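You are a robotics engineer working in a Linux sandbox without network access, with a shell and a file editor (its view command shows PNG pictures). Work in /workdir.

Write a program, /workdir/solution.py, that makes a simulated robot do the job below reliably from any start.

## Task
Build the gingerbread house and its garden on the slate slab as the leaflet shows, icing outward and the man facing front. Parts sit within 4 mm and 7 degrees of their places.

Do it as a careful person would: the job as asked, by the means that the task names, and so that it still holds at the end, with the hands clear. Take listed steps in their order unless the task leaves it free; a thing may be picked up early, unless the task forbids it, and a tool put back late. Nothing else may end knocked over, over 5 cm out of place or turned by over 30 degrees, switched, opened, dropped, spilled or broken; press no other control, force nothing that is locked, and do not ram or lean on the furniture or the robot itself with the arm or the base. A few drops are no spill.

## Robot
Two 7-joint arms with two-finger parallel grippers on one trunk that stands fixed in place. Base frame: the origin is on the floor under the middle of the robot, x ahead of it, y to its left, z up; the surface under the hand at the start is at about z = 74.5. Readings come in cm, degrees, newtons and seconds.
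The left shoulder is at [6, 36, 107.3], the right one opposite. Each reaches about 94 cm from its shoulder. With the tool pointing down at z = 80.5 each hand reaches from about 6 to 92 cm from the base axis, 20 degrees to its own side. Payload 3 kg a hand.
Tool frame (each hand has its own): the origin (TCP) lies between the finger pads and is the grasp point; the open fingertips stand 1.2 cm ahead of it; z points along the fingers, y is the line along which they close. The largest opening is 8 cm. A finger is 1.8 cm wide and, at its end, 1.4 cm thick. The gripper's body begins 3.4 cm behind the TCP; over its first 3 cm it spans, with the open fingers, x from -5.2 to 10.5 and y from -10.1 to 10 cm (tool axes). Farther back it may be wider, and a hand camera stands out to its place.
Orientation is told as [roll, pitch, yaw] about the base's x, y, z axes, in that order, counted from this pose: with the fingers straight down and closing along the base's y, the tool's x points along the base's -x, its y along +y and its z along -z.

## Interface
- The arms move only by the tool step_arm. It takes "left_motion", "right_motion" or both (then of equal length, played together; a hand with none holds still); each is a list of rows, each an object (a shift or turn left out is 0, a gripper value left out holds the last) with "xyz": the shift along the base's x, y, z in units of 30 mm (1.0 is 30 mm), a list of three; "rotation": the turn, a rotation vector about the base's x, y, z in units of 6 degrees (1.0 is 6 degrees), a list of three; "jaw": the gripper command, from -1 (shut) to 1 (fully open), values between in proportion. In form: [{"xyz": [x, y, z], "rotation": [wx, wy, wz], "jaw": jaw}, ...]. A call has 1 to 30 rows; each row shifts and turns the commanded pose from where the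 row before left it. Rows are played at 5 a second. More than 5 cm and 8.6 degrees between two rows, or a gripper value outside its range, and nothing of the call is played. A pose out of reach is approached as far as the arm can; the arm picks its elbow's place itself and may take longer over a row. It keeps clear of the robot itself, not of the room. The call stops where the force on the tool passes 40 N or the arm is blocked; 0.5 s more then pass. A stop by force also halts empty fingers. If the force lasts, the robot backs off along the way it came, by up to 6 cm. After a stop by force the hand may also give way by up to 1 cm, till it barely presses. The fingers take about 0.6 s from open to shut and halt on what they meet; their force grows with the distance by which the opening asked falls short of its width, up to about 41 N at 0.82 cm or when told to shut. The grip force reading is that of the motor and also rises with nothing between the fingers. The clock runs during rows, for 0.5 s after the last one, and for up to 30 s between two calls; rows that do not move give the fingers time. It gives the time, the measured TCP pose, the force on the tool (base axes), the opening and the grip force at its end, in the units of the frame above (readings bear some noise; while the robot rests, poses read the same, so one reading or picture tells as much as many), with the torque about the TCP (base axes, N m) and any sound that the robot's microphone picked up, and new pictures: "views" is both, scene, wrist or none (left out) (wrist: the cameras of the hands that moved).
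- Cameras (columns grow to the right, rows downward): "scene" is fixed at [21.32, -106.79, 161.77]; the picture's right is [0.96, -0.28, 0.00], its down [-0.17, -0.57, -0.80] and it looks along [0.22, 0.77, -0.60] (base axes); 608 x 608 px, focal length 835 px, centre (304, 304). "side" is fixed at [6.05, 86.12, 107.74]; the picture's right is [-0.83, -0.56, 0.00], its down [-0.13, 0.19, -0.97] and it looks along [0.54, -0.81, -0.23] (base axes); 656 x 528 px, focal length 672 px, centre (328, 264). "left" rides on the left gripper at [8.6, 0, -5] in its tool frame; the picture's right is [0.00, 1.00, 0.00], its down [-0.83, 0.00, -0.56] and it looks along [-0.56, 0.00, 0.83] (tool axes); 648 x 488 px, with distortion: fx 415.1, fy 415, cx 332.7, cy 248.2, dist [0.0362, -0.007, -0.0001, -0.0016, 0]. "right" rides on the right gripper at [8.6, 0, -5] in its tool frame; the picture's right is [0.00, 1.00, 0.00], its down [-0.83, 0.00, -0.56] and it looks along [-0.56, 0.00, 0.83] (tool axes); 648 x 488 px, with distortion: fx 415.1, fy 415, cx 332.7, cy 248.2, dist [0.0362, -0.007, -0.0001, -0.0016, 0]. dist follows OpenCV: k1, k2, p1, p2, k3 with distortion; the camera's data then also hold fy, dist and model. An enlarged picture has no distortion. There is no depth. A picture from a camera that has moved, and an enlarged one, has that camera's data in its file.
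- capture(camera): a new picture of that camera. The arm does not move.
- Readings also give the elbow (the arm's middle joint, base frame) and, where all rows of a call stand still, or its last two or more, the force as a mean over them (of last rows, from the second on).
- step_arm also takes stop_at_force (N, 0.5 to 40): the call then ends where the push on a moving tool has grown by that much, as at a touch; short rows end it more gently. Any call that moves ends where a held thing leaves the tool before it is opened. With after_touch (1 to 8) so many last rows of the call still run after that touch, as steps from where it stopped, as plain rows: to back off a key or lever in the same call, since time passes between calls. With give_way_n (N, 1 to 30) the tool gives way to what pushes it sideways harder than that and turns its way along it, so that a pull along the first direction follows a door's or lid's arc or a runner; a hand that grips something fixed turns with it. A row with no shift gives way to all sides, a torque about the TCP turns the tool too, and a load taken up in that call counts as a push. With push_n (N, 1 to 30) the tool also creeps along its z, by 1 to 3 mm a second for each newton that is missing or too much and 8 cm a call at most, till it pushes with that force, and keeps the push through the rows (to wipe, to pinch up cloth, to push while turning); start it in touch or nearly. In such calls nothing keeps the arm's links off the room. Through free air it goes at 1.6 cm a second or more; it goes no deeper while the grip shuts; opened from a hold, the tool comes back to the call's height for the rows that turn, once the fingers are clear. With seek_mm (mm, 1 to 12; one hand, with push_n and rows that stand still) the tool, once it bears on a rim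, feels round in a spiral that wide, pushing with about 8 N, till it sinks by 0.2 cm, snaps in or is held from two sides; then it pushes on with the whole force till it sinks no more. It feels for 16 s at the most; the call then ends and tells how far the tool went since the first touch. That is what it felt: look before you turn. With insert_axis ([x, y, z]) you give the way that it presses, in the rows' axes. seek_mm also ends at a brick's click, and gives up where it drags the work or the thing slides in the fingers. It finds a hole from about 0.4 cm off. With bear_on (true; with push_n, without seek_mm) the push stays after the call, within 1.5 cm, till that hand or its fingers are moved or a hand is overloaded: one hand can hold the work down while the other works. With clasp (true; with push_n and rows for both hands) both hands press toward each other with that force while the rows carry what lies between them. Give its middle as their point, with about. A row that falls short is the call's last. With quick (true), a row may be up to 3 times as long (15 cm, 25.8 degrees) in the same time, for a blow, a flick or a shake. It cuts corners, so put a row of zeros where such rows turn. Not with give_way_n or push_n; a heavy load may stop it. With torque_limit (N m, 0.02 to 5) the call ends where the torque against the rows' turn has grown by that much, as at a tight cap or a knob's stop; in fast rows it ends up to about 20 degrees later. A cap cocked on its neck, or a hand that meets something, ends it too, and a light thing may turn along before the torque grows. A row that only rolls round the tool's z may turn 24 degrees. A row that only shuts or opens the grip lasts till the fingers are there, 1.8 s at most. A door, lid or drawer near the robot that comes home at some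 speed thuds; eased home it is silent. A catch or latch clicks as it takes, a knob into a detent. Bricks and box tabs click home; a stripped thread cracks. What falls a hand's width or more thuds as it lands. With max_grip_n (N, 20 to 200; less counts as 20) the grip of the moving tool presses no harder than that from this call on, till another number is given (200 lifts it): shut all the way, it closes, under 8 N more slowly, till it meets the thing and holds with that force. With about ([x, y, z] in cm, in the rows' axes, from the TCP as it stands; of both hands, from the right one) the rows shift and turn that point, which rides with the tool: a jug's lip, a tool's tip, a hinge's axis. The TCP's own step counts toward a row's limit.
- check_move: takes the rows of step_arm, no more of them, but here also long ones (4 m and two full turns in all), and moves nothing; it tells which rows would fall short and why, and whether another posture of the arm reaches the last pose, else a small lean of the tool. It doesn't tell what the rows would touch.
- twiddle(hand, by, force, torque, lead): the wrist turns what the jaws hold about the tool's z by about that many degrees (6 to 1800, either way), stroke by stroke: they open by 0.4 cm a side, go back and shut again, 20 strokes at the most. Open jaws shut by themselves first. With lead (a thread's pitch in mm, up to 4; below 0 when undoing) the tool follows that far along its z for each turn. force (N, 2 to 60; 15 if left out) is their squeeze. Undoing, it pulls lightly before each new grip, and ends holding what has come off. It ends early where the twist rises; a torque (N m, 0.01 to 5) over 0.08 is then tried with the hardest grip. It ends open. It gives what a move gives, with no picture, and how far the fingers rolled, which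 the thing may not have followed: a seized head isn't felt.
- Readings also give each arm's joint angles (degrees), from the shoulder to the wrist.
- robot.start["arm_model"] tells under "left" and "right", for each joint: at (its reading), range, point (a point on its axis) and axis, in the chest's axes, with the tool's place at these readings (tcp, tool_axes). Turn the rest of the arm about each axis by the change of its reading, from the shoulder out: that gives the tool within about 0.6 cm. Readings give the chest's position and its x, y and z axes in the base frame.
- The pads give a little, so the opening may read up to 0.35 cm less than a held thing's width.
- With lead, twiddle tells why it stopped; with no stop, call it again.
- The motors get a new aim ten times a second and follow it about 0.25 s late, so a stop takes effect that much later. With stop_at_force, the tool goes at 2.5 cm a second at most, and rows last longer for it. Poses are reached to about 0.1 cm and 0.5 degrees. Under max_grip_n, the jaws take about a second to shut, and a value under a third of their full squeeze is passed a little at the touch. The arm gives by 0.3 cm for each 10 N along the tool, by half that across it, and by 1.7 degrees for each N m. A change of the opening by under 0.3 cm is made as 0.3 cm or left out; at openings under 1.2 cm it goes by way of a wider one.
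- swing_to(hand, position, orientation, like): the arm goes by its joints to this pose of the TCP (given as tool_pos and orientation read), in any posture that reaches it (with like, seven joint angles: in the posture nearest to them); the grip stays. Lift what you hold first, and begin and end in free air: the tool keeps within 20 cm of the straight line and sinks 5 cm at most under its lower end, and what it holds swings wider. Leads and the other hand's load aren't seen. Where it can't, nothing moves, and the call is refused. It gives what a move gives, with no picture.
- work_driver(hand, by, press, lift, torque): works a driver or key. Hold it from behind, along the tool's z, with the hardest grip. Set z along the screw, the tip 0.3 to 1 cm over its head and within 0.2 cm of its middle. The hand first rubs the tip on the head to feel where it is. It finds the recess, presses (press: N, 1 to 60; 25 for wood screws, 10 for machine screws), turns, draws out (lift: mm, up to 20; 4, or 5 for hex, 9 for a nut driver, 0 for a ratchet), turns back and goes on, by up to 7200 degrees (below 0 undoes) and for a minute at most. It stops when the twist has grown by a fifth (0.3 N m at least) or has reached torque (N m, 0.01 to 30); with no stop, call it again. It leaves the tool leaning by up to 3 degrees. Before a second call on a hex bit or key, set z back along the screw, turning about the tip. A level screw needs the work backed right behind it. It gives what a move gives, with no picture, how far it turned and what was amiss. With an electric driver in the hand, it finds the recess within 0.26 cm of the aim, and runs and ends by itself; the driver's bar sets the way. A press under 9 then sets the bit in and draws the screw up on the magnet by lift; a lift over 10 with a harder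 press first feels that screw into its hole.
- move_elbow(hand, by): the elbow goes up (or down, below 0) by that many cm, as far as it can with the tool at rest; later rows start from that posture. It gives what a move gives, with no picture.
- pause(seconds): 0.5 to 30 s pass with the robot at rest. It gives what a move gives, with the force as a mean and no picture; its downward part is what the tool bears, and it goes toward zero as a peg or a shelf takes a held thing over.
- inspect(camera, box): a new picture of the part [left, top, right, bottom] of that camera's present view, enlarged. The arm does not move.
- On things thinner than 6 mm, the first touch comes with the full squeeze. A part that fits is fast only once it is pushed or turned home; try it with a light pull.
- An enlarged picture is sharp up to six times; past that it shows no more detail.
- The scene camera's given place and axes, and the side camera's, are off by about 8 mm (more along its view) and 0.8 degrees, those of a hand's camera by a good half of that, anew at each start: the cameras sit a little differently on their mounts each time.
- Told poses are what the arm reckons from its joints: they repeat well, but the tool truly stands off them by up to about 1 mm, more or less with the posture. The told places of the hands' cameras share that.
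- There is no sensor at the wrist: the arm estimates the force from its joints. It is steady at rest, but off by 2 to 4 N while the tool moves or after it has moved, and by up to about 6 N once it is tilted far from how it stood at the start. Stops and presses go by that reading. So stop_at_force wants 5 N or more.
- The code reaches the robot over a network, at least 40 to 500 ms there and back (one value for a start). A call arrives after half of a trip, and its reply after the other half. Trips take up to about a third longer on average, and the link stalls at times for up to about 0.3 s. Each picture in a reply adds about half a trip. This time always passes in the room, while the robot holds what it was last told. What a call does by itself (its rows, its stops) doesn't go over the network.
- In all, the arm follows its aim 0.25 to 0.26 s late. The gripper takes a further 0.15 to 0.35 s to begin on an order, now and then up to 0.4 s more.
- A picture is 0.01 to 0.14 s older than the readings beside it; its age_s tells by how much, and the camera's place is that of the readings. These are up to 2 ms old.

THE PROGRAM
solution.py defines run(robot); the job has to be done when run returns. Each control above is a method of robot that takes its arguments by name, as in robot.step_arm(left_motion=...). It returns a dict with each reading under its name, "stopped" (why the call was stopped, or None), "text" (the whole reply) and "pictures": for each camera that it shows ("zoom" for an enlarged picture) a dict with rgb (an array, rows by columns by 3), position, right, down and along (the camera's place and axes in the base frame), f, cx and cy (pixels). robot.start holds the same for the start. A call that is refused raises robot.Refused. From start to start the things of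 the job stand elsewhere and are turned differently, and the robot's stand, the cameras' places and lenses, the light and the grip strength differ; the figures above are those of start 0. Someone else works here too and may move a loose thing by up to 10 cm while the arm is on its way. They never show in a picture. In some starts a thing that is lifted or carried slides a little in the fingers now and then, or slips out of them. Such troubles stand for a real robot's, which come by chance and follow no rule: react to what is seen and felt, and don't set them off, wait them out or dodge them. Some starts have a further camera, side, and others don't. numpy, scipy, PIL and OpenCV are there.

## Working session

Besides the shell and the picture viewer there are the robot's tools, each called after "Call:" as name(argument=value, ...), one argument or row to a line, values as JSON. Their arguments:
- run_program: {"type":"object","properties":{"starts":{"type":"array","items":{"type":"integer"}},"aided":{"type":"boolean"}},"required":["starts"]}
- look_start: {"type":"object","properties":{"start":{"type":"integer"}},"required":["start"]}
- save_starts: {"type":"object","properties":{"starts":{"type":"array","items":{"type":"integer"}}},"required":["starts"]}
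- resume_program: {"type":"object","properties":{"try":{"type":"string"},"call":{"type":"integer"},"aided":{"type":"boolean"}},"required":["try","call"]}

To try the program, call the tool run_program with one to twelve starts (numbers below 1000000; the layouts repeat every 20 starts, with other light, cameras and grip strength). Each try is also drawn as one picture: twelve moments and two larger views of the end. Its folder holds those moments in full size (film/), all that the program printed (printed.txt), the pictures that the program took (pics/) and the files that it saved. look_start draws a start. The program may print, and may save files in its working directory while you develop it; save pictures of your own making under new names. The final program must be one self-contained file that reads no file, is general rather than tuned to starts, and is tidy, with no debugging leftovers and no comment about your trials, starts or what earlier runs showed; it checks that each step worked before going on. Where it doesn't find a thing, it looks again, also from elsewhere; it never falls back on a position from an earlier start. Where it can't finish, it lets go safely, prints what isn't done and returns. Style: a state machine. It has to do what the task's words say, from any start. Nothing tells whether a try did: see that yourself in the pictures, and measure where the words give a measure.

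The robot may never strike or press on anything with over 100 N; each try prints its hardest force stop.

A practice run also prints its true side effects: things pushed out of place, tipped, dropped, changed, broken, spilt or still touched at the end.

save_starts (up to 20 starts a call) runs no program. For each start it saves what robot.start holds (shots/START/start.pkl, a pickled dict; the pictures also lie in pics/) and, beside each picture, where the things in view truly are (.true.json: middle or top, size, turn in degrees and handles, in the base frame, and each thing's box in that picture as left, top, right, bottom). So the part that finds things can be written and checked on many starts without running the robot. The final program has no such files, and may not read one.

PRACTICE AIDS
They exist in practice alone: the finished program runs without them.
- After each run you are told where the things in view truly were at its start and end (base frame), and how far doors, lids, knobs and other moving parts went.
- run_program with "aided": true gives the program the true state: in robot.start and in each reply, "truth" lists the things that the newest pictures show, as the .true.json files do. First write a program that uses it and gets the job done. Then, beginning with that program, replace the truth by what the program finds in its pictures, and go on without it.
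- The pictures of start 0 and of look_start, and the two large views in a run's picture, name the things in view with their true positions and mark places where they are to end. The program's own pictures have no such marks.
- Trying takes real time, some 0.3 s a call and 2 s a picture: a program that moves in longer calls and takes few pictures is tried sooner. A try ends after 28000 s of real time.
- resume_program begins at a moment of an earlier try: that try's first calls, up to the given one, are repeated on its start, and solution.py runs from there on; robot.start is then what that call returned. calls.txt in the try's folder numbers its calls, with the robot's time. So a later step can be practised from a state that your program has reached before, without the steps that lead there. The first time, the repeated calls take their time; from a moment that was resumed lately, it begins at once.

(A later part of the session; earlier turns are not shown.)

```bash
cd /workdir && cat src/a_geometry.py src/b_shapes.py
```

```text
"""Builds the gingerbread house and its garden on the slate slab.

Lengths are in cm and angles in degrees. Poses are 4 x 4 matrices.
"""
from collections import Counter, defaultdict
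from contextlib import suppress
from dataclasses import dataclass, replace
from functools import cached_property, lru_cache
from itertools import combinations, islice, product

import cv2
import numpy as np
from scipy.optimize import least_squares
from scipy.spatial.distance import cdist
from scipy.spatial.transform import Rotation


# ---------------------------------------------------------------- geometry

UP = np.array([0.0, 0.0, 1.0])


def shift(x=0.0, y=0.0, z=0.0):
    pose = np.eye(4)
    pose[:3, 3] = x, y, z
    return pose


def turn(axes, degrees):
    pose = np.eye(4)
    pose[:3, :3] = Rotation.from_euler(axes, degrees, degrees=True).as_matrix()
    return pose


def frame(x, y, z, origin=(0, 0, 0)):
    """The pose with these axes, made exactly orthonormal."""
    pose = shift(*origin)
    pose[:3, :3] = Rotation.from_matrix(np.array([x, y, z], float).T).as_matrix()
    return pose


def twist(vector):
    """The pose for a shift and a rotation vector."""
    pose = shift(*vector[:3])
    pose[:3, :3] = cv2.Rodrigues(np.radians(np.array(vector[3:], float)))[0]
    return pose


def untwist(pose):
    return np.r_[pose[:3, 3], Rotation.from_matrix(pose[:3, :3]).as_rotvec(degrees=True)]


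def inverse(pose):
    result = np.eye(4)
    result[:3, :3] = pose[:3, :3].T
    result[:3, 3] = -pose[:3, :3].T @ pose[:3, 3]
    return result


def apply(pose, points):
    return np.asarray(points, float) @ pose[:3, :3].T + pose[:3, 3]


def unit(vectors):
    vectors = np.asarray(vectors, float)
    return vectors / np.maximum(np.linalg.norm(vectors, axis=-1, keepdims=True), 1e-9)


def moved(pose, step):
    """The pose shifted along the base's axes."""
    return shift(*step) @ pose


def difference(start, end):
    """Shift and rotation vector from one pose to another, in the base's axes."""
    rotation = Rotation.from_matrix(end[:3, :3] @ start[:3, :3].T)
    return np.r_[end[:3, 3] - start[:3, 3], rotation.as_rotvec(degrees=True)]


def advanced(pose, step):
    """The pose after a shift and a turn about its own origin, in the base's axes."""
    result = twist(np.r_[0, 0, 0, step[3:]]) @ pose
    result[:3, 3] = pose[:3, 3] + step[:3]
    return result


def gap(a, b):
    """Distance and angle between two poses."""
    step = difference(a, b)
    return np.linalg.norm(step[:3]), np.linalg.norm(step[3:])


def heading(vector):
    return np.degrees(np.arctan2(vector[1], vector[0]))


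def wrapped(degrees):
    return (degrees + 180.0) % 360.0 - 180.0


def few(items, count):
    return items[np.random.default_rng(0).permutation(len(items))[:count]]


def arc(x, y, radius, first=0.0, last=360.0, count=16):
    angles = np.radians(np.linspace(first, last, count, endpoint=last - first < 360))
    return [(x + radius * np.cos(a), y + radius * np.sin(a)) for a in angles]


def mirrored(half):
    """A whole outline from its right half, which runs from the bottom to the top."""
    return list(half) + [(-x, y) for x, y in reversed(half) if abs(x) > 1e-6]


def rectangle(x0, x1, y0, y1):
    return [(x0, y0), (x1, y0), (x1, y1), (x0, y1)]


def spaced(a, b, step):
    """Points spread evenly between two others, without the ends."""
    count = max(1, round(np.linalg.norm(np.subtract(b, a)) / step))
    return np.add(a, np.outer((np.arange(count) + 0.5) / count, np.subtract(b, a)))


def outline_distance(outline, points):
    """Signed distance from a polygon, negative inside."""
    side = np.roll(outline, -1, axis=0) - outline
    offset = points[:, None, :] - outline
    along = np.clip((offset * side).sum(2) / (side * side).sum(1), 0, 1)
    distance = np.linalg.norm(offset - along[..., None] * side, axis=2).min(1)
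    straddles = (offset[..., 1] >= 0) != (offset[..., 1] >= side[:, 1])
    to_left = (side[:, 0] * offset[..., 1] > side[:, 1] * offset[..., 0]) == (side[:, 1] > 0)
    return np.where((straddles & to_left).sum(1) % 2, -distance, distance)


class Prism:
    """An outline in the xy plane of a pose, drawn out along its z from low to high."""

    def __init__(self, outline, low, high, pose=np.eye(4), colour=None):
        outline = np.array(outline, float)
        clockwise = cv2.contourArea(outline.astype(np.float32), oriented=True) < 0
        self.outline = outline[::-1] if clockwise else outline
        self.low, self.high, self.pose, self.colour = low, high, pose, colour
        self.box = np.array([[*outline.min(0), low], [*outline.max(0), high]])
        self.to_own = inverse(pose)
        self.corners = apply(pose, [(x, y, z) for z in (low, high) for x, y in self.outline])

    def own_distance(self, points):
        across = outline_distance(self.outline, points[:, :2])
        along = np.maximum(self.low - points[:, 2], points[:, 2] - self.high)
        outside = np.hypot(np.maximum(across, 0), np.maximum(along, 0))
        return outside + np.minimum(np.maximum(across, along), 0)

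    def distance(self, points, reach=3.0):
        """Signed distances of the points; exact up to the reach."""
        points = apply(self.to_own, points)
        distance = np.maximum(self.box[0] - points, points - self.box[1]).max(1)
        near = distance < reach
        distance[near] = self.own_distance(points[near])
        return distance

    def hides(self, points, eye, margin=0.0):
        """Which of the points cannot be seen from the eye for this prism."""
        points = apply(self.to_own, points)
        ray = apply(self.to_own, eye) - points
        ray[np.abs(ray) < 1e-9] = 1e-9
        a, b = (self.box[0] - margin - points) / ray, (self.box[1] + margin - points) / ray
        enter = np.maximum(np.minimum(a, b).max(1), 0)
        leave = np.minimum(np.maximum(a, b).min(1), 1)
        hidden = enter < leave
        if hidden.any():
            steps = np.linspace(enter[hidden], leave[hidden], 14)[1:-1, :, None]
            samples = (points[hidden] + steps * ray[hidden]).reshape(-1, 3)
            hidden[hidden] = (self.own_distance(samples).reshape(12, -1) < margin).any(0)
        return hidden

    def edges(self, step):
        """Points on the edges, with the edge's direction and the normals of its two faces."""
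        found = []
        corners = np.c_[self.outline, np.zeros(len(self.outline))]
        ways = unit(np.roll(corners, -1, axis=0) - corners)
        normals = np.cross(ways, UP)
        for i, corner in enumerate(corners):
            for height, face in ((self.low, -UP), (self.high, UP)):
                for point in spaced(corner, corners[(i + 1) % len(corners)], step):
                    found.append((point + height * UP, ways[i], normals[i], face))
            for point in spaced(corner + self.low * UP, corner + self.high * UP, step / 2):
                found.append((point, UP, normals[i], normals[i - 1]))
        found = np.array(found) @ self.pose[:3, :3].T
        found[:, 0] += self.pose[:3, 3]
        return found

    def faces(self, step):
        """Points on the faces, with their normals."""
        found = []
        grid = np.stack(np.meshgrid(*[spaced([a], [b], step)[:, 0] for a, b in self.box.T[:2]]), -1)
        grid = grid.reshape(-1, 2)
        for point in grid[outline_distance(self.outline, grid) < -0.1]:
            found += [((*point, self.low), -UP), ((*point, self.high), UP)]
        for a, b in zip(self.outline, np.roll(self.outline, -1, axis=0)):
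            normal = np.cross(unit([*(b - a), 0]), UP)
            for height in spaced([self.low], [self.high], step)[:, 0]:
                found += [((*point, height), normal) for point in spaced(a, b, step)]
        found = np.array(found) @ self.pose[:3, :3].T
        found[:, 0] += self.pose[:3, 3]
        return found


def room(solids, poses, points, reach):
    """The least distance, up to the reach, between the points and the solids at a pose or at each of several."""
    corners = np.concatenate([solid.corners for solid in solids])
    local = (points - poses[..., None, :3, 3]) @ poses[..., :3, :3]
    near = ((local > corners.min(0) - reach) & (local < corners.max(0) + reach)).all(-1)
    distances = np.full(near.shape, float(reach))
    distances[near] = np.min([solid.distance(local[near], reach) for solid in solids], axis=0)
    return distances.min(-1, initial=reach)


def lowest(solids, pose):
    return min(apply(pose, solid.corners)[:, 2].min() for solid in solids)


# ---------------------------------------------------------------- the kit

TABLE_HEIGHT = 74.5
THICKNESS = 0.7
SLAB_THICKNESS = 1.4
BOARD_THICKNESS = 0.8
CLIP_HEIGHT = 0.8
PITCH = 40.0
FACING = turn("x", 90)
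FRONT = shift(y=-THICKNESS / 2) @ FACING
BACK = turn("z", 180) @ FRONT
PALE = ("white", "yellow")


@dataclass
class Mark:
    """A decoration on a face: its edges and points that have its colour."""
    colour: str
    edges: np.ndarray
    spots: np.ndarray
    radius: float


def mark(colour, face, rim, outward, spots, radius, height):
    def lifted(points, z=height):
        return apply(face, np.c_[points, np.full(len(points), z)])

    normal = face[:3, 2]
    outward = np.c_[outward, np.zeros(len(outward))] @ face[:3, :3].T
    edges = [(p, np.cross(normal, o), normal, o) for p, o in zip(lifted(rim), outward)]
    spots = [(p, normal) for p in lifted(spots, max(height, 0.08))]
    return Mark(colour, np.array(edges), np.array(spots), radius)


def dot(colour, face, x, y, radius, height=0.04):
    outward = np.array(arc(0, 0, 1, 10, 370, int(6 + 14 * radius)))
    spots = arc(x, y, radius * 0.55, 45, 405, 4) if radius > 0.7 else [(x, y)]
    return mark(colour, face, (x, y) + radius * outward, outward, spots, radius, height)


def piping(face, line, width=0.17):
    """A line of white icing."""
    line = np.array(line, float)
    pieces = [(p, unit(b - a)) for a, b in zip(line, line[1:]) for p in spaced(a, b, 0.6)]
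    middle, way = np.array(pieces).transpose(1, 0, 2)
    outward = np.r_[way, -way] @ np.array([[0, 1], [-1, 0]])
    rim = np.r_[middle, middle] + outward * width / 2
    return mark("white", face, rim, outward, middle, width / 2, 0.05)


def zigzag(face, half_length, y, swing, period):
    count = round(4 * half_length / period) + 1
    xs = np.linspace(-half_length, half_length, count)
    return piping(face, [(x, y + swing * (-1) ** i) for i, x in enumerate(xs)])


def window(x, z):
    return [dot("yellow", FRONT, x, z, 1.0), piping(FRONT, arc(x, z, 1.09, 0, 359.9, 15))]


class Shape:
    """Solids and marks of one kind of thing, sampled for fitting and for clearance checks."""

    def __init__(self, solids, marks=(), step=0.35):
        self.solids, self.colour = solids, solids[0].colour
        pieces = [(s.edges(step), s.colour, np.inf) for s in solids] + [(m.edges, m.colour, m.radius) for m in marks]
        self.edges = np.concatenate([edges for edges, _, _ in pieces])
        self.girth = np.concatenate([[radius] * len(edges) for edges, _, radius in pieces])
        self.brighter = np.concatenate([[colour in PALE] * len(edges) for edges, colour, _ in pieces])
        self.painted = np.isfinite(self.girth)
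        faces = [s.faces(1.7 * step) for s in solids]
        self.skin = np.concatenate([self.edges[~self.painted, 0]] + [f[:, 0] for f in faces])
        self.box = np.array([self.skin.min(0), self.skin.max(0)])
        self.middle = self.box.mean(0)
        self.radius = np.linalg.norm(self.box[1] - self.middle)
        point, _, a, b = solids[0].edges(1.2).transpose(1, 0, 2)
        halo = point + 0.9 * unit(a + b)
        self.halo = halo[self.distance(halo) > 0.55]

        self.spots = {}
        for solid, spots in zip(solids, faces):
            for decoration in marks:
                distances = np.linalg.norm(spots[:, None, 0] - decoration.spots[:, 0], axis=2)
                spots = spots[distances.min(1) > min(decoration.radius, 0.4) + 0.2]
            self.add_spots(solid.colour, spots)
        for decoration in marks:
            self.add_spots(decoration.colour, decoration.spots)

    def add_spots(self, colour, spots):
        self.spots[colour] = np.concatenate([self.spots.get(colour, spots[:0]), spots])

    def with_bare_back(self):
        """Notes that the face behind the icing has none."""
        iced = np.concatenate([spots for colour, spots in self.spots.items() if colour in PALE])
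        self.add_spots("bare", np.stack([iced[:, 0] - (THICKNESS + 0.08) * iced[:, 1], -iced[:, 1]], 1))
        return self

    def distance(self, points):
        return np.min([solid.distance(points) for solid in self.solids], axis=0)


def biscuit(half, colour, marks):
    """A flat part: x runs along it, z up from its foot, and its front faces -y."""
    return Shape([Prism(mirrored(half), -THICKNESS / 2, THICKNESS / 2, FACING, colour)], marks)


def slot(x, mouth, end):
    """The outline of a slot with a chamfered mouth, from its left lip to its right lip."""
    throat = mouth + 0.35 * np.sign(end - mouth)
    return [(x - 0.62, mouth), (x - 0.42, throat), (x - 0.42, end),
            (x + 0.42, end), (x + 0.42, throat), (x + 0.62, mouth)]


def wall():
    half = [(6.2, 0), (6.2, 6)] + slot(4.5, 6, 2.95)[::-1]
    marks = window(-1.9, 3.1) + window(1.9, 3.1) + [zigzag(FRONT, 3.6, 5.3, 0.2, 1.2)]
    return biscuit(half, "brown", marks).with_bare_back()


def gable(with_door):
    door = [(0.7, 4.4), (1.4, 3.4), (1.4, 0)] if with_door else []
    ear = [(6.2, 6), (6.65, 6.536), (6.037, 7.05), (5.587, 6.514)]
    marks = window(0, 7.4)
    for x in (-2.8, 2.8):
        marks += [dot(colour, FRONT, x, z, 0.35) for colour, z in (("red", 2), ("green", 3.5), ("red", 5))]
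    if with_door:
        marks.append(piping(FRONT, mirrored([(1.7, 0.15), (1.7, 3.5), (0.92, 4.68)])))
    return biscuit(door + slot(4.5, 0, 3.05) + [(6.2, 0)] + ear + [(0, 11.2)], "brown", marks).with_bare_back()


def tree(tall):
    tiers = [(2.8, 0), (2.8, 0.9), (1.7, 2.7), (2.3, 2.7), (1.3, 4.6), (1.8, 4.6)]
    if tall:
        half = slot(0, 0, 3.25)[3:] + tiers + [(0.15, 8)]
    else:
        half = tiers + [(1.12, 6)] + slot(0, 6, 3.15)[:2:-1]
    marks = [dot("red" if tall else "white", face, side * x, z, 0.22)
             for face in (FRONT, BACK) for side in (-1, 1) for x, z in ((1.8, 1.37), (1.3, 3.28), (1.0, 4.98))]
    return biscuit(half, "green", marks)


def man():
    half = [(0, 1.2), (0.6, 0), (1.9, 0), (1.9, 0.5), (1.0, 2.3), (1.0, 3.3)]
    half += arc(1.79, 3.95, 0.65, -90, 90, 7) + arc(0, 5.5, 1.1, -55, 90, 9)
    marks = [dot("red", FRONT, 0, z, 0.24) for z in (2.33, 3.13, 3.93)]
    for side in (-1, 1):
        marks += [dot("white", FRONT, side * 0.4, 5.85, 0.16), piping(FRONT, [(side * 1.8, 3.4), (side * 1.8, 4.45)])]
    return biscuit(half, "brown", marks).with_bare_back()


def fence():
    half = [(3.2, 0), (3.2, 2.6), (2.4, 3.4), (1.6, 2.6), (0.8, 3.4), (0, 2.6)]
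    marks = [piping(face, [(x, 1.0), (x, 2.78)], 0.19) for face in (FRONT, BACK) for x in (-2.4, -0.8, 0.8, 2.4)]
    return biscuit(half, "brown", marks)


def roof():
    """x runs down the slope, y along the ridge and z out from the underside."""
    top = shift(z=THICKNESS)
    marks = [dot("green", top, 0, y, 0.5) for y in (-5, -2.7, 2.7, 5)]
    marks += [zigzag(top @ turn("z", 90), 6, y, 0.3 * np.sign(y), 1.5) for y in (-2.8, -1.5, 1.5, 2.8)]
    return Shape([Prism(rectangle(-3.6, 3.6, -6.5, 6.5), 0, THICKNESS, colour="brown"),
                  Prism(arc(0, 0, 0.88), THICKNESS, THICKNESS + 1.35, colour="red")], marks).with_bare_back()


def stick():
    """y runs along the stick's axis."""
    return Shape([Prism(arc(0, 0, 0.5, count=20), -6.5, 6.5, FACING, "white")], step=0.5)


def clips(place, start, end):
    """The pair of U-shaped clips that holds a part's foot."""
    def profile(inner):
        return [(inner, 0), (inner + 0.5, 0), (inner + 0.5, 0.71), (inner + 0.42, CLIP_HEIGHT),
                (inner + 0.22, CLIP_HEIGHT), (inner, 0.5)]

    bars = []
    for flip in (0, 180):
        half = place @ turn("z", flip)
        bars.append(Prism(profile(end + 0.08), -0.4, 0.4, half @ FACING, "white"))
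        for low, high in ((start + 0.03, end + 0.48), (-end - 0.48, -start - 0.03)):
            bars.append(Prism(profile(0.4), low, high, half @ turn("z", 90) @ FACING, "white"))
    return bars


# Places in the slab's frame: x to the right, y to the back, z up from its top.
SIDES = {"left": -1, "right": 1}
WALL_PLACES = {name: shift(4.5 * side, 2.5) @ turn("z", 90 * side) for name, side in SIDES.items()}
TREE_PLACES = {name: shift(11.3 * side, 4) for name, side in SIDES.items()}
ROOF_PLACES = {name: shift(y=2.5) @ turn("z", 90 - 90 * side) @ shift(2.829, 0, 8.828) @ turn("y", PITCH)
               for name, side in SIDES.items()}
MAN_PLACE, FENCE_PLACE, STICK_PLACE = shift(-8.5, -7), shift(8.5, -7), shift(0, 2.5, 11.84)


def slab():
    solids = [Prism(rectangle(-15.5, 15.5, -10.5, 10.5), -SLAB_THICKNESS, 0, colour="grey")]
    for side in SIDES:
        solids += clips(WALL_PLACES[side], 5.2, 6.2) + clips(TREE_PLACES[side], 1.2, 2.8)
    solids += clips(MAN_PLACE, 0.6, 1.9) + clips(FENCE_PLACE, 1.6, 3.2)
    return Shape(solids, [dot("yellow", np.eye(4), 0, y, 0.79, 0.03) for y in (-4.5, -6.6, -8.7)], step=0.4)


def leaflet():
    """x runs back from the foot of the sheet that faces the robot."""
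    return Shape([Prism([(0, 0), (18.8, 0), (12.6, 26.5)], -21, 21, FACING, "grey")], step=1.2)


def leaflet_zone():
    """The room that is kept clear till the leaflet has been found, from the slab's middle."""
    side_view = [(20, -SLAB_THICKNESS), (55, -SLAB_THICKNESS), (50, 26), (33, 26)]
    return Shape([Prism(side_view, -26, 30, FACING, "grey")], step=1.2)


def board(layout):
    """A board with the rails in which the flat parts stand and the posts on which the stick lies."""
    solids = [Prism(rectangle(-12, 12, -15, 15), -BOARD_THICKNESS, 0)]
    for kind, x, y in layout:
        if kind == "stick":
            solids += [Prism(rectangle(end - 0.4, end + 0.4, -0.9, 0.9), 0, 1.0, shift(x, y)) for end in (-4.5, 4.5)]
        else:
            half = min(PLATES[kind].box[1, 0], 6.2) - 0.7
            solids += [Prism(rectangle(-half, half, side, side + 0.4), 0, 0.8, shift(x, y)) for side in (-0.8, 0.4)]
    return Shape(solids, step=0.5)


PLATES = {"wall": wall(), "door gable": gable(True), "plain gable": gable(False), "short tree": tree(False),
          "tall tree": tree(True), "man": man(), "fence": fence()}
BOARDS = {"first board": [("wall", 4, -11.5), ("wall", 4, -4.5), ("door gable", 4, 3), ("plain gable", 4, 11),
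                          ("short tree", -7.5, -11.5), ("short tree", -7.5, -4.5),
                          ("tall tree", -7.5, 3), ("tall tree", -7.5, 11)],
          "second board": [("man", -6, 11), ("fence", 4, 11), ("stick", -1, 4.5)]}
SUPPORTS = ["slab", *BOARDS]
SHAPES = {"slab": slab(), "leaflet": leaflet(), "leaflet zone": leaflet_zone(), "roof": roof(), "stick": stick(),
          **PLATES, **{kind: board(layout) for kind, layout in BOARDS.items()}}


@lru_cache(maxsize=None)
def finger_solids(opening):
    """The two fingers in the tool's frame: first their ends, then their shanks."""
    y = opening / 2
    end = mirrored([(0.89, -0.65), (0.89, 0.9), (0.5, 1.2)])
    shank = [(y + 1.5, -0.6), (y + 2.65, -2.5), (y + 2.65, -3.5), (y + 1.2, -3.5), (y + 1.2, -2.3), (y + 0.6, -0.6)]
    return ([Prism(end, y, y + 1.45, turn("z", side) @ FACING) for side in (0, 180)]
            + [Prism(shank, -0.95, 0.95, turn("z", side) @ FACING) for side in (90, -90)])


HAND_BODY = [Prism(mirrored([(3.2, -12), (2.5, -6), (1.9, -3.4)]), -10.3, 10.3, FACING),
             Prism(rectangle(-5.3, -2.5, -8.4, -4.3), -1.8, 1.8, FACING),
             Prism([(7.4, -6.2), (9.6, -4.6), (11.3, -7.1), (9.2, -8.6), (2.8, -10.1), (2.8, -8.8)],
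                   -1.5, 1.5, FACING),
             Prism(arc(0, 0, 5.5, count=12), -30, -11)]


@lru_cache(maxsize=None)
def hand_skin(opening):
    return np.r_[Shape(HAND_BODY, step=0.8).skin, Shape(finger_solids(opening)).skin]
```

```bash
cd /workdir && cat src/c_arm.py src/d_fit.py
```

```text
# ---------------------------------------------------------------- the arms

FINGERS_DOWN = turn("y", 180)
FULL_OPENING = 8.0
EMPTY = 0.4
GRIP_FORCE, DRAG_FORCE = 20.0, 5.0
MAX_ROWS = 30
APPROACH = 4.5
GRASP_PLAY = 1.6
RELEASE_PLAY = 1.0
JOINT_MARGIN, AT_EASE = 6.0, 18.0
COLUMN_RADIUS = 14.5
CAMERA_PLACE = frame((0, 1, 0), (-0.827, 0, -0.562), (-0.562, 0, 0.827), (8.6, 0, -5))


class Trouble(Exception):
    """A step did not work."""


class Slipped(Trouble):
    """The held part has left the fingers."""

    def __init__(self, part):
        super().__init__(f"the {part.kind} slipped out of the fingers")
        self.part = part


class Chain:
    """The kinematics of one arm."""

    def __init__(self, model, chest):
        self.rest, self.limits = np.array(model["at"]), np.array(model["range"])
        self.points = apply(chest, model["point"])
        self.axes = np.array(model["axis"]) @ chest[:3, :3].T
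        self.tool = chest @ frame(*model["tool_axes"], model["tcp"])
        self.shoulder = self.points[0]
        self.outward = np.sign(self.shoulder[1])

    def forward(self, joints):
        """The tool's pose, and a point on and the direction of each joint's axis."""
        pose, points, axes = np.eye(4), np.empty((7, 3)), np.empty((7, 3))
        for i, angle in enumerate(np.radians(joints - self.rest)):
            points[i], axes[i] = pose[:3, :3] @ self.points[i] + pose[:3, 3], pose[:3, :3] @ self.axes[i]
            step = np.eye(4)
            step[:3, :3] = cv2.Rodrigues(self.axes[i] * angle)[0]
            step[:3, 3] = self.points[i] - step[:3, :3] @ self.points[i]
            pose = pose @ step
        return pose @ self.tool, points, axes

    def ease(self, joints):
        """How many degrees the joints are from their limits, from a stretched elbow and from a straight wrist."""
        if joints is None:
            return -np.inf
        return min(*(joints - self.limits[:, 0]), *(self.limits[:, 1] - joints), joints[3] - 29, abs(joints[5]) + 3)

    def follow(self, goal, seed):
        """Joint angles near the seed that reach the pose without a roll of the upper arm, or None."""
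        joints, free = np.array(seed, float), [0, 1, 3, 4, 5, 6]
        for _ in range(20):
            tool, points, axes = self.forward(joints)
            error = difference(tool, goal)
            if np.abs(error).max() < 0.03:
                return joints
            jacobian = np.c_[np.radians(np.cross(axes, tool[:3, 3] - points)), axes][free]
            step = np.linalg.solve(jacobian @ jacobian.T + 1e-4 * np.eye(6), jacobian @ error)
            joints[free] += step * min(1, 25 / np.abs(step).max())
        return None

    def posture(self, goal, roll):
        """Joint angles that reach the pose with the upper arm rolled so far and the elbow high, or None."""
        toward = heading(goal[:3, 3] - self.shoulder) * self.axes[0, 2]
        seed = np.array([toward - 0.8 * roll, 15, roll, 110, 0, 60, 0])
        left = self.forward(seed)[0][:3, :3].T @ goal[:3, :3]
        seed[6] = heading((left[0, 0] + left[1, 1], left[1, 0] - left[0, 1])) * np.sign(self.axes[6] @ self.tool[:3, 2])
        joints = self.follow(goal, seed)
        if joints is None:
            return None
        elbow = self.forward(joints)[1][3]
        if roll and (abs(joints[1]) > 50 or elbow[1] * self.outward < 22):
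            return None
        joints[6] = wrapped(joints[6] - self.limits[6].mean()) + self.limits[6].mean()
        return joints

    def solve(self, goal):
        """Joint angles that reach the pose at ease, with the elbow as upright as that allows; or None."""
        stretch, postures = np.linalg.norm(apply(goal, (0, 0, -21)) - self.shoulder), [None]
        for roll in [] if stretch > 82 else [0] if stretch > 62 else [0, 30, -30, 55, -55, 75, -75]:
            postures.append(self.posture(goal, roll * self.outward))
            if self.ease(postures[-1]) > AT_EASE:
                break
        best = max(postures, key=self.ease)
        return best if self.ease(best) > JOINT_MARGIN and self.clears_column(best) else None

    def spheres(self, joints):
        """Centres and radii of spheres that cover the arm and its hand."""
        tool, points, _ = self.forward(joints)
        line = [points[0], points[3], points[4], apply(tool, (0, 0, -21)), apply(tool, (0, 0, -10))]
        links = np.concatenate([np.linspace(a, b, count)
                                for a, b, count in zip(line, line[1:], (5, 7, 2, 3))])
        hand = apply(tool, [(0, -7, -7), (0, 7, -7), (8.5, 0, -7), (0, 0, -2)])
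        return np.r_[links, hand], np.r_[np.full(len(links), 7.0), np.full(len(hand), 4.5)]

    def link_room(self, joints, points):
        """The least distance between the points and the arm from its elbow to its wrist."""
        centres, radii = (values[5:14] for values in self.spheres(joints))
        points = points[points[:, 2] > centres[:, 2].min() - 12]
        return (cdist(points, centres) - radii).min(initial=5.0)

    def clears_column(self, joints):
        """Whether the arm keeps its distance from the column on which the other arm stands."""
        centres, radii = self.spheres(joints)
        offsets = centres - self.shoulder * (1, -1, 1)
        offsets[:, 2] = np.maximum(offsets[:, 2], 0)
        return (np.linalg.norm(offsets, axis=1) - radii).min() > COLUMN_RADIUS


class Arm:
    """One arm with its gripper and its camera."""

    def __init__(self, robot, side):
        self.robot, self.side = robot, side
        chest = frame(*robot.start["chest axes"], robot.start["chest position"])
        self.chain = Chain(robot.start["arm_model"][side], chest)
        self.mount = np.eye(4)
        self.cast = np.array([0.08, 0.07])
        self.held = None
        self.in_hand = None
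        self.retreat = None
        self.dead_ends = []
        self.read(robot.start)
        self.aim = self.pose

    def read(self, reply):
        self.pose = (shift(*reply[f"{self.side}_tool_pos"])
                     @ turn("xyz", reply[f"{self.side}_orientation"]) @ FINGERS_DOWN)
        self.joints = np.array(reply[f"{self.side}_joint angles"])
        self.opening = reply[f"{self.side}_grip_width"]
        if self.held:
            self.held.pose = self.pose @ self.in_hand
            if self.opening < EMPTY:
                part, self.held = self.held, None
                self.aim = self.pose
                raise Slipped(part)

    def finish(self, reply, aim):
        """Takes in the reply to a motion, and tells whether it ran to its end."""
        self.read(reply)
        arrived = not reply["stopped"] and gap(self.pose, aim)[0] < 0.6
        self.aim = aim if arrived else self.pose
        return arrived

    def move(self, goal, pace=3.0, **options):
        """Goes in a straight line, by so many cm a row. False where it was stopped."""
        step = difference(self.aim, goal)
        if np.abs(step).max() < 0.01:
            return True
        count = int(max(np.linalg.norm(step[:3]) / pace, np.linalg.norm(step[3:]) / min(8, 6 * pace))) + 1
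        step = step / count
        row = {"xyz": list(step[:3] / 3), "rotation": list(step[3:] / 6)}
        for done in range(0, count, MAX_ROWS):
            rows = [row] * min(MAX_ROWS, count - done)
            reply = self.robot.step_arm(**{f"{self.side}_motion": rows}, **options)
            if not self.finish(reply, advanced(self.aim, step * len(rows))):
                return False
        return True

    def swing(self, goal, joints, splits=3):
        """Goes by the joints, in shorter legs where the robot refuses a long one. False where it finds no way."""
        orientation = Rotation.from_matrix((goal @ FINGERS_DOWN)[:3, :3]).as_euler("xyz", degrees=True)
        try:
            reply = self.robot.swing_to(hand=self.side, position=list(goal[:3, 3]),
                                        orientation=list(orientation), like=list(joints))
        except self.robot.Refused:
            halfway = (self.joints + joints) / 2
            return splits > 0 and (self.swing(self.chain.forward(halfway)[0], halfway, splits - 1)
                                   and self.swing(goal, joints, splits - 1))
        if not self.finish(reply, goal):
            raise Trouble(f"the {self.side} arm was stopped on its way")
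        return True

    def set_jaws(self, opening):
        row = {"jaw": 2 * min(opening / FULL_OPENING, 1) - 1}
        self.read(self.robot.step_arm(**{f"{self.side}_motion": [row]}, max_grip_n=GRIP_FORCE))

    def hold(self, part, pose):
        if not self.held:
            self.retreat = None
        self.held, self.in_hand, part.pose = part, inverse(self.pose) @ pose, pose

    def let_go(self, way_back):
        self.held, self.retreat = None, self.aim @ shift(z=-way_back)
        self.set_jaws(self.opening + RELEASE_PLAY + 0.1)

    def withdraw(self):
        """Takes the hand back out from among the things, if it is there."""
        retreat, self.retreat = self.retreat, None
        return retreat is None or self.move(retreat, 0.5, stop_at_force=15)

    def set_down(self):
        """Lowers the held part till it touches something, and lets go of it."""
        height = lowest(self.held.shape.solids, self.held.pose) - TABLE_HEIGHT
        self.move(moved(self.aim, -(height + 1) * UP), 0.3, stop_at_force=6)
        self.let_go(APPROACH)
        self.withdraw()

    def drag(self, change):
        """Feels down for what lies under the fingers, and draws it along by this change of its pose."""
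        self.move(self.aim @ shift(z=1.2), 0.12, stop_at_force=6)
        self.move(change @ self.aim, 0.3, push_n=DRAG_FORCE, stop_at_force=20)
        self.retreat = self.aim @ shift(z=-APPROACH)
        self.withdraw()

    def solids(self):
        """The hand's solids, each with the pose that it is given in."""
        return [(solid, self.pose) for solid in HAND_BODY + finger_solids(round(self.opening, 2))]

    def camera_pose(self, picture):
        """Where the camera is, by the picture's told axes and the calibrated mount."""
        told = frame(picture["right"], picture["down"], picture["along"])
        told[:3, 3] = self.pose[:3, 3] + (told @ inverse(CAMERA_PLACE))[:3, :3] @ CAMERA_PLACE[:3, 3]
        return told @ self.mount


def looking(target, distance, azimuth, elevation, roll=0.0):
    """The tool's pose whose camera looks at the target, along that heading and so far down."""
    camera = turn("z", azimuth) @ turn("y", elevation) @ frame((0, 1, 0), (0, 0, 1), (1, 0, 0)) @ turn("z", roll)
    return shift(*target) @ camera @ shift(z=-distance) @ inverse(CAMERA_PLACE)


# ---------------------------------------------------------------- fitting shapes to pictures

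@dataclass(eq=False)
class Thing:
    kind: str
    pose: np.ndarray

    @property
    def shape(self):
        return SHAPES[self.kind]

    @property
    def middle(self):
        return apply(self.pose, self.shape.middle)

    def solids(self):
        return [(solid, self.pose) for solid in self.shape.solids]

    def at(self, pose):
        return Thing(self.kind, pose)


class View:
    """A picture, the camera's pose (x right, y down, z ahead) and the hands that may hide things."""

    def __init__(self, picture, pose, hands, cast):
        self.rgb = picture["rgb"].astype(np.float32)
        self.pose, self.hands, self.cast = pose, hands, cast
        self.focal = np.array([picture["f"], picture.get("fy", picture["f"])])
        self.centre = np.array([picture["cx"], picture["cy"]]) - 0.5
        self.distortion = picture.get("dist", np.zeros(5))
        self.size = np.array(self.rgb.shape[1::-1])
        self.blurs = {}

    @property
    def eye(self):
        return self.pose[:3, 3]

    def project(self, points):
        local = (points - self.eye) @ self.pose[:3, :3]
        x, y = np.moveaxis(local[..., :2] / np.maximum(local[..., 2:], 1e-3), -1, 0)
        k1, k2, p1, p2, _ = self.distortion
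        r2 = np.minimum(x * x + y * y, 2.0)
        radial = 1 + k1 * r2 + k2 * r2 * r2
        x, y = (x * radial + 2 * p1 * x * y + p2 * (r2 + 2 * x * x),
                y * radial + 2 * p2 * x * y + p1 * (r2 + 2 * y * y))
        return np.stack([x, y], -1) * self.focal + self.centre

    def contains(self, pixels, border=3):
        return ((pixels > border) & (pixels < self.size - 1 - border)).all(-1)

    def shows(self, points, blockers, margin=0.15):
        """Which points are in the picture and not behind a hand or one of the blockers."""
        shown = self.contains(self.project(points))
        for solid, pose in self.hands + blockers:
            if shown.any():
                to_own = inverse(pose)
                shown[shown] = ~solid.hides(apply(to_own, points[shown]), apply(to_own, self.eye), margin)
        return shown

    def sample(self, pixels, blur):
        if blur not in self.blurs:
            self.blurs[blur] = cv2.GaussianBlur(self.rgb, (0, 0), blur)
        return cv2.remap(self.blurs[blur], pixels.astype(np.float32), None, cv2.INTER_LINEAR,
                         borderMode=cv2.BORDER_REPLICATE)

    def lookup(self, image, points):
        pixels = np.clip(self.project(points) + 0.5, 0, self.size - 1).astype(int)
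        return image[pixels[..., 1], pixels[..., 0]]

    def cover(self, solids):
        """A mask of the picture where these solids are."""
        mask = np.zeros(self.size[::-1], np.uint8)
        for solid, pose in solids:
            corners = apply(pose, solid.corners)
            if ((corners - self.eye) @ self.pose[:3, 2]).min() > 1:
                low, high = np.split(self.project(corners).round().astype(np.int32), 2)
                sides = np.stack([low, high, np.roll(high, 1, 0), np.roll(low, 1, 0)], 1)
                for polygon in [low, high, *sides]:
                    cv2.fillPoly(mask, [polygon], 1)
        return cv2.dilate(mask, None) > 0

    @cached_property
    def tint(self):
        """For each pixel, the logarithms of red over green and of green over blue."""
        return -np.diff(np.log(cv2.GaussianBlur(self.rgb, (0, 0), 0.6) + 6), axis=2)

    @cached_property
    def scale(self):
        """Pixels for each cm at the table."""
        return self.focal[0] * max(-self.pose[2, 2], 0.5) / (self.eye[2] - TABLE_HEIGHT)

    @cached_property
    def colours(self):
        """How much each pixel looks like each of the kit's colours, from 0 to 1."""
        def ramp(values, none, full):
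            return np.clip((values - none) / (full - none), 0, 1).astype(np.float32)

        red, yellow = np.moveaxis(self.tint - self.cast, 2, 0)
        blue = cv2.GaussianBlur(self.rgb[..., 2], (0, 0), 0.6) + 10
        around = cv2.morphologyEx(blue, cv2.MORPH_OPEN, disc(0.9 * self.scale))
        speck = cv2.morphologyEx(red.astype(np.float32), cv2.MORPH_TOPHAT, disc(0.45 * self.scale))
        maps = {"brown": ramp(red - yellow / 2, 0.12, 0.18) * ramp(red, 0.26, 0.36),
                "green": ramp(red, 0.05, -0.12) * ramp(yellow, 0.15, 0.3),
                "red": np.maximum(ramp(red - yellow / 2, 0.38, 0.55), ramp(speck, 0.25, 0.45)),
                "yellow": ramp(yellow - red, 0.22, 0.38) * ramp(red, -0.05, 0.05),
                "grey": ramp(np.hypot(red, yellow), 0.17, 0.1) * ramp(blue, 40, 60),
                "white": ramp(blue / around, 1.15, 1.45) * ramp(yellow, 0.5, 0.3)}
        maps["bare"] = 1 - cv2.dilate(np.maximum(maps["white"], maps["yellow"]), disc(0.1 * self.scale))
        return maps


def disc(radius):
    return cv2.getStructuringElement(cv2.MORPH_ELLIPSE, (2 * round(radius) + 1,) * 2)


def visible_edges(shape, pose, view, blockers):
    """Indices of the shape's edge points that the view shows, with a weight and a side for each."""
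    eye = apply(inverse(pose), view.eye)
    point, way, a, b = shape.edges.transpose(1, 0, 2)
    sight = unit(eye - point)
    facing_a, facing_b = (sight * a).sum(1), (sight * b).sum(1)
    outline = np.where(shape.painted, facing_a > 0.3, facing_a * facing_b < 0)
    crease = ~shape.painted & (np.minimum(facing_a, facing_b) > 0.15) & ((a * b).sum(1) < 0.6)
    chosen = np.flatnonzero((outline | crease) & (np.abs((sight * way).sum(1)) < 0.93))
    outward = np.where(shape.painted[:, None], b, unit(a + b))
    lifted = point + 0.04 * np.where(shape.painted[:, None], a, outward)
    chosen = chosen[view.contains(view.project(apply(pose, point[chosen])))]
    for solid in shape.solids:
        chosen = chosen[~solid.hides(lifted[chosen], eye, 0.01)]
    chosen = chosen[view.shows(apply(pose, (lifted + 0.3 * sight)[chosen]), blockers)]
    return chosen, outline[chosen], outward[chosen]


@dataclass
class Matches:
    """For each edge point of a shape, the strongest edges of a picture near it."""
    slopes: np.ndarray
    offsets: np.ndarray
    strengths: np.ndarray
    weights: np.ndarray
    noise: np.ndarray


def match_edges(shape, pose, view, blockers, pivot, spread, slack):
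    """Searches across each visible edge, as far as the spread of the pose may have moved it."""
    chosen, outline, outward = visible_edges(shape, pose, view, blockers)
    if len(chosen) < 4:
        return None
    points = apply(pose, shape.edges[chosen, 0])
    ways, outward = shape.edges[chosen, 1] @ pose[:3, :3].T, outward @ pose[:3, :3].T
    across = unit(np.cross(ways, points - view.eye))
    across *= np.sign((across * outward).sum(1) + 1e-9)[:, None]
    pixels = view.project(points)
    along = unit(view.project(points + 0.01 * ways) - pixels)
    normal = along @ np.array([[0, 1], [-1, 0]])
    scale = ((view.project(points + 0.01 * across) - pixels) * normal).sum(1) * 100
    normal, scale = normal * np.sign(scale)[:, None], np.abs(scale)

    own = across @ pivot[:3, :3]
    slopes = np.c_[own, np.radians(np.cross(apply(inverse(pivot), points), own))]
    reach = np.median(scale * (2.5 * np.linalg.norm(slopes * spread, axis=1) + slack)) + 3
    step = 0.7 * 2 ** int(np.clip(np.log2(max(reach / 28, np.median(scale) / 60, 1)) + 0.5, 0, 3))
    ticks = step * np.arange(-int(reach / step) - 2, int(reach / step) + 3)
    lines = pixels[:, None] + ticks[:, None] * normal[:, None]
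    profile = np.mean([view.sample(lines + k * step * along[:, None], step) for k in (-1.7, 0, 1.7)], axis=0)
    change = profile[:, 2:] - profile[:, :-2]
    steepness = np.linalg.norm(change, axis=2)
    before, peak, after = steepness[:, :-2], steepness[:, 1:-1], steepness[:, 2:]
    offsets = ticks[2:-2] + step * (before - after) / np.minimum(2 * (before - 2 * peak + after), -1e-9)
    contrast = peak / (profile[:, 2:-2].mean(2) + 40)
    strengths = ((peak >= before) & (peak > after)) * contrast ** 2 / (contrast ** 2 + 0.07 ** 2)
    unexpected = (change[:, 1:-1].sum(2) > 0) == shape.brighter[chosen, None]
    strengths *= np.where(unexpected & outline[:, None], 0.45, 1.0)
    best = np.argsort(-strengths, axis=1)[:, :2 + int(min(len(ticks) / 10, 5))]
    breadth = shape.girth[chosen] * scale * (np.abs((across * outward).sum(1)) + 0.01)
    return Matches(slopes, np.take_along_axis(offsets, best, 1) / scale[:, None],
                   np.take_along_axis(strengths, best, 1),
                   np.where(outline, 1.0, 0.3) * np.minimum(breadth / 2.5, 1), np.hypot(0.025, 0.8 / scale))


@dataclass
class Fit:
    change: np.ndarray
    support: float = 0.0
    seen: float = 0.0


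def settle(matches, steps, so_far, spread, widths):
    """Draws each of the trial steps to the nearest strong edges; gives the best and its support."""
    for width in widths:
        width = np.hypot(width, matches.noise)
        misses = matches.offsets - (steps @ matches.slopes.T)[..., None]
        likeness = matches.strengths * np.exp(-0.5 * (misses / width[:, None]) ** 2)
        nearest = likeness.argmax(2)[..., None]
        likeness, misses = (np.take_along_axis(a, nearest, 2)[..., 0] for a in (likeness, misses))
        weights = matches.weights * likeness / (likeness + 0.15) / width ** 2 / 3
        normal = np.einsum("mn,ni,nj->mij", weights, matches.slopes, matches.slopes, optimize=True)
        pull = (weights * misses) @ matches.slopes - (steps + so_far) / spread ** 2
        steps = steps + np.linalg.solve(normal + np.diag(spread ** -2.0), pull[..., None])[..., 0]
    score = np.log(likeness + 0.15) @ matches.weights / 3 - 0.5 * (((steps + so_far) / spread) ** 2).sum(1)
    best = score.argmax()
    return steps[best], np.average(likeness[best], weights=matches.weights)


def fit(shape, pose, views, spread, blockers, pivot):
    """The small change of the pose after which the shape's edges agree best with the pictures.

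    The spread tells how far off the pose may be, along and about the axes of the pivot.
    """
    spread = np.array(spread, float)
    trials = np.random.default_rng(0).normal(size=(100, 6)) * spread
    rounds = [(1.0, 0.1, trials, [0.2, 0.2, 0.14, 0.1, 0.07, 0.05, 0.05]),
              (0.2, 0.15, trials[:12] * 0.2, [0.1, 0.07, 0.05, 0.03, 0.02]),
              (0.0, 0.1, trials[:1] * 0, [0.04, 0.02, 0.01, 0, 0, 0.03])]
    so_far, result = np.zeros(6), Fit(np.eye(4))
    for share, slack, steps, widths in rounds:
        found = [match_edges(shape, result.change @ pose, view, blockers, pivot, share * spread, slack)
                 for view in views]
        found = [m for m in found if m]
        if not found:
            return Fit(np.eye(4))
        count = min(m.offsets.shape[1] for m in found)
        thinning = 1 + sum(len(m.noise) for m in found) * len(steps) // 30000
        matches = Matches(*(np.concatenate(parts)[::thinning] for parts in zip(
            *[(m.slopes, m.offsets[:, :count], m.strengths[:, :count], m.weights, m.noise) for m in found])))
        step, support = settle(matches, np.r_[[np.zeros(6)], steps[1:]], so_far, spread, widths)
        so_far = so_far + step
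        result = Fit(pivot @ twist(so_far) @ inverse(pivot), support, matches.weights.sum())
    return result
```

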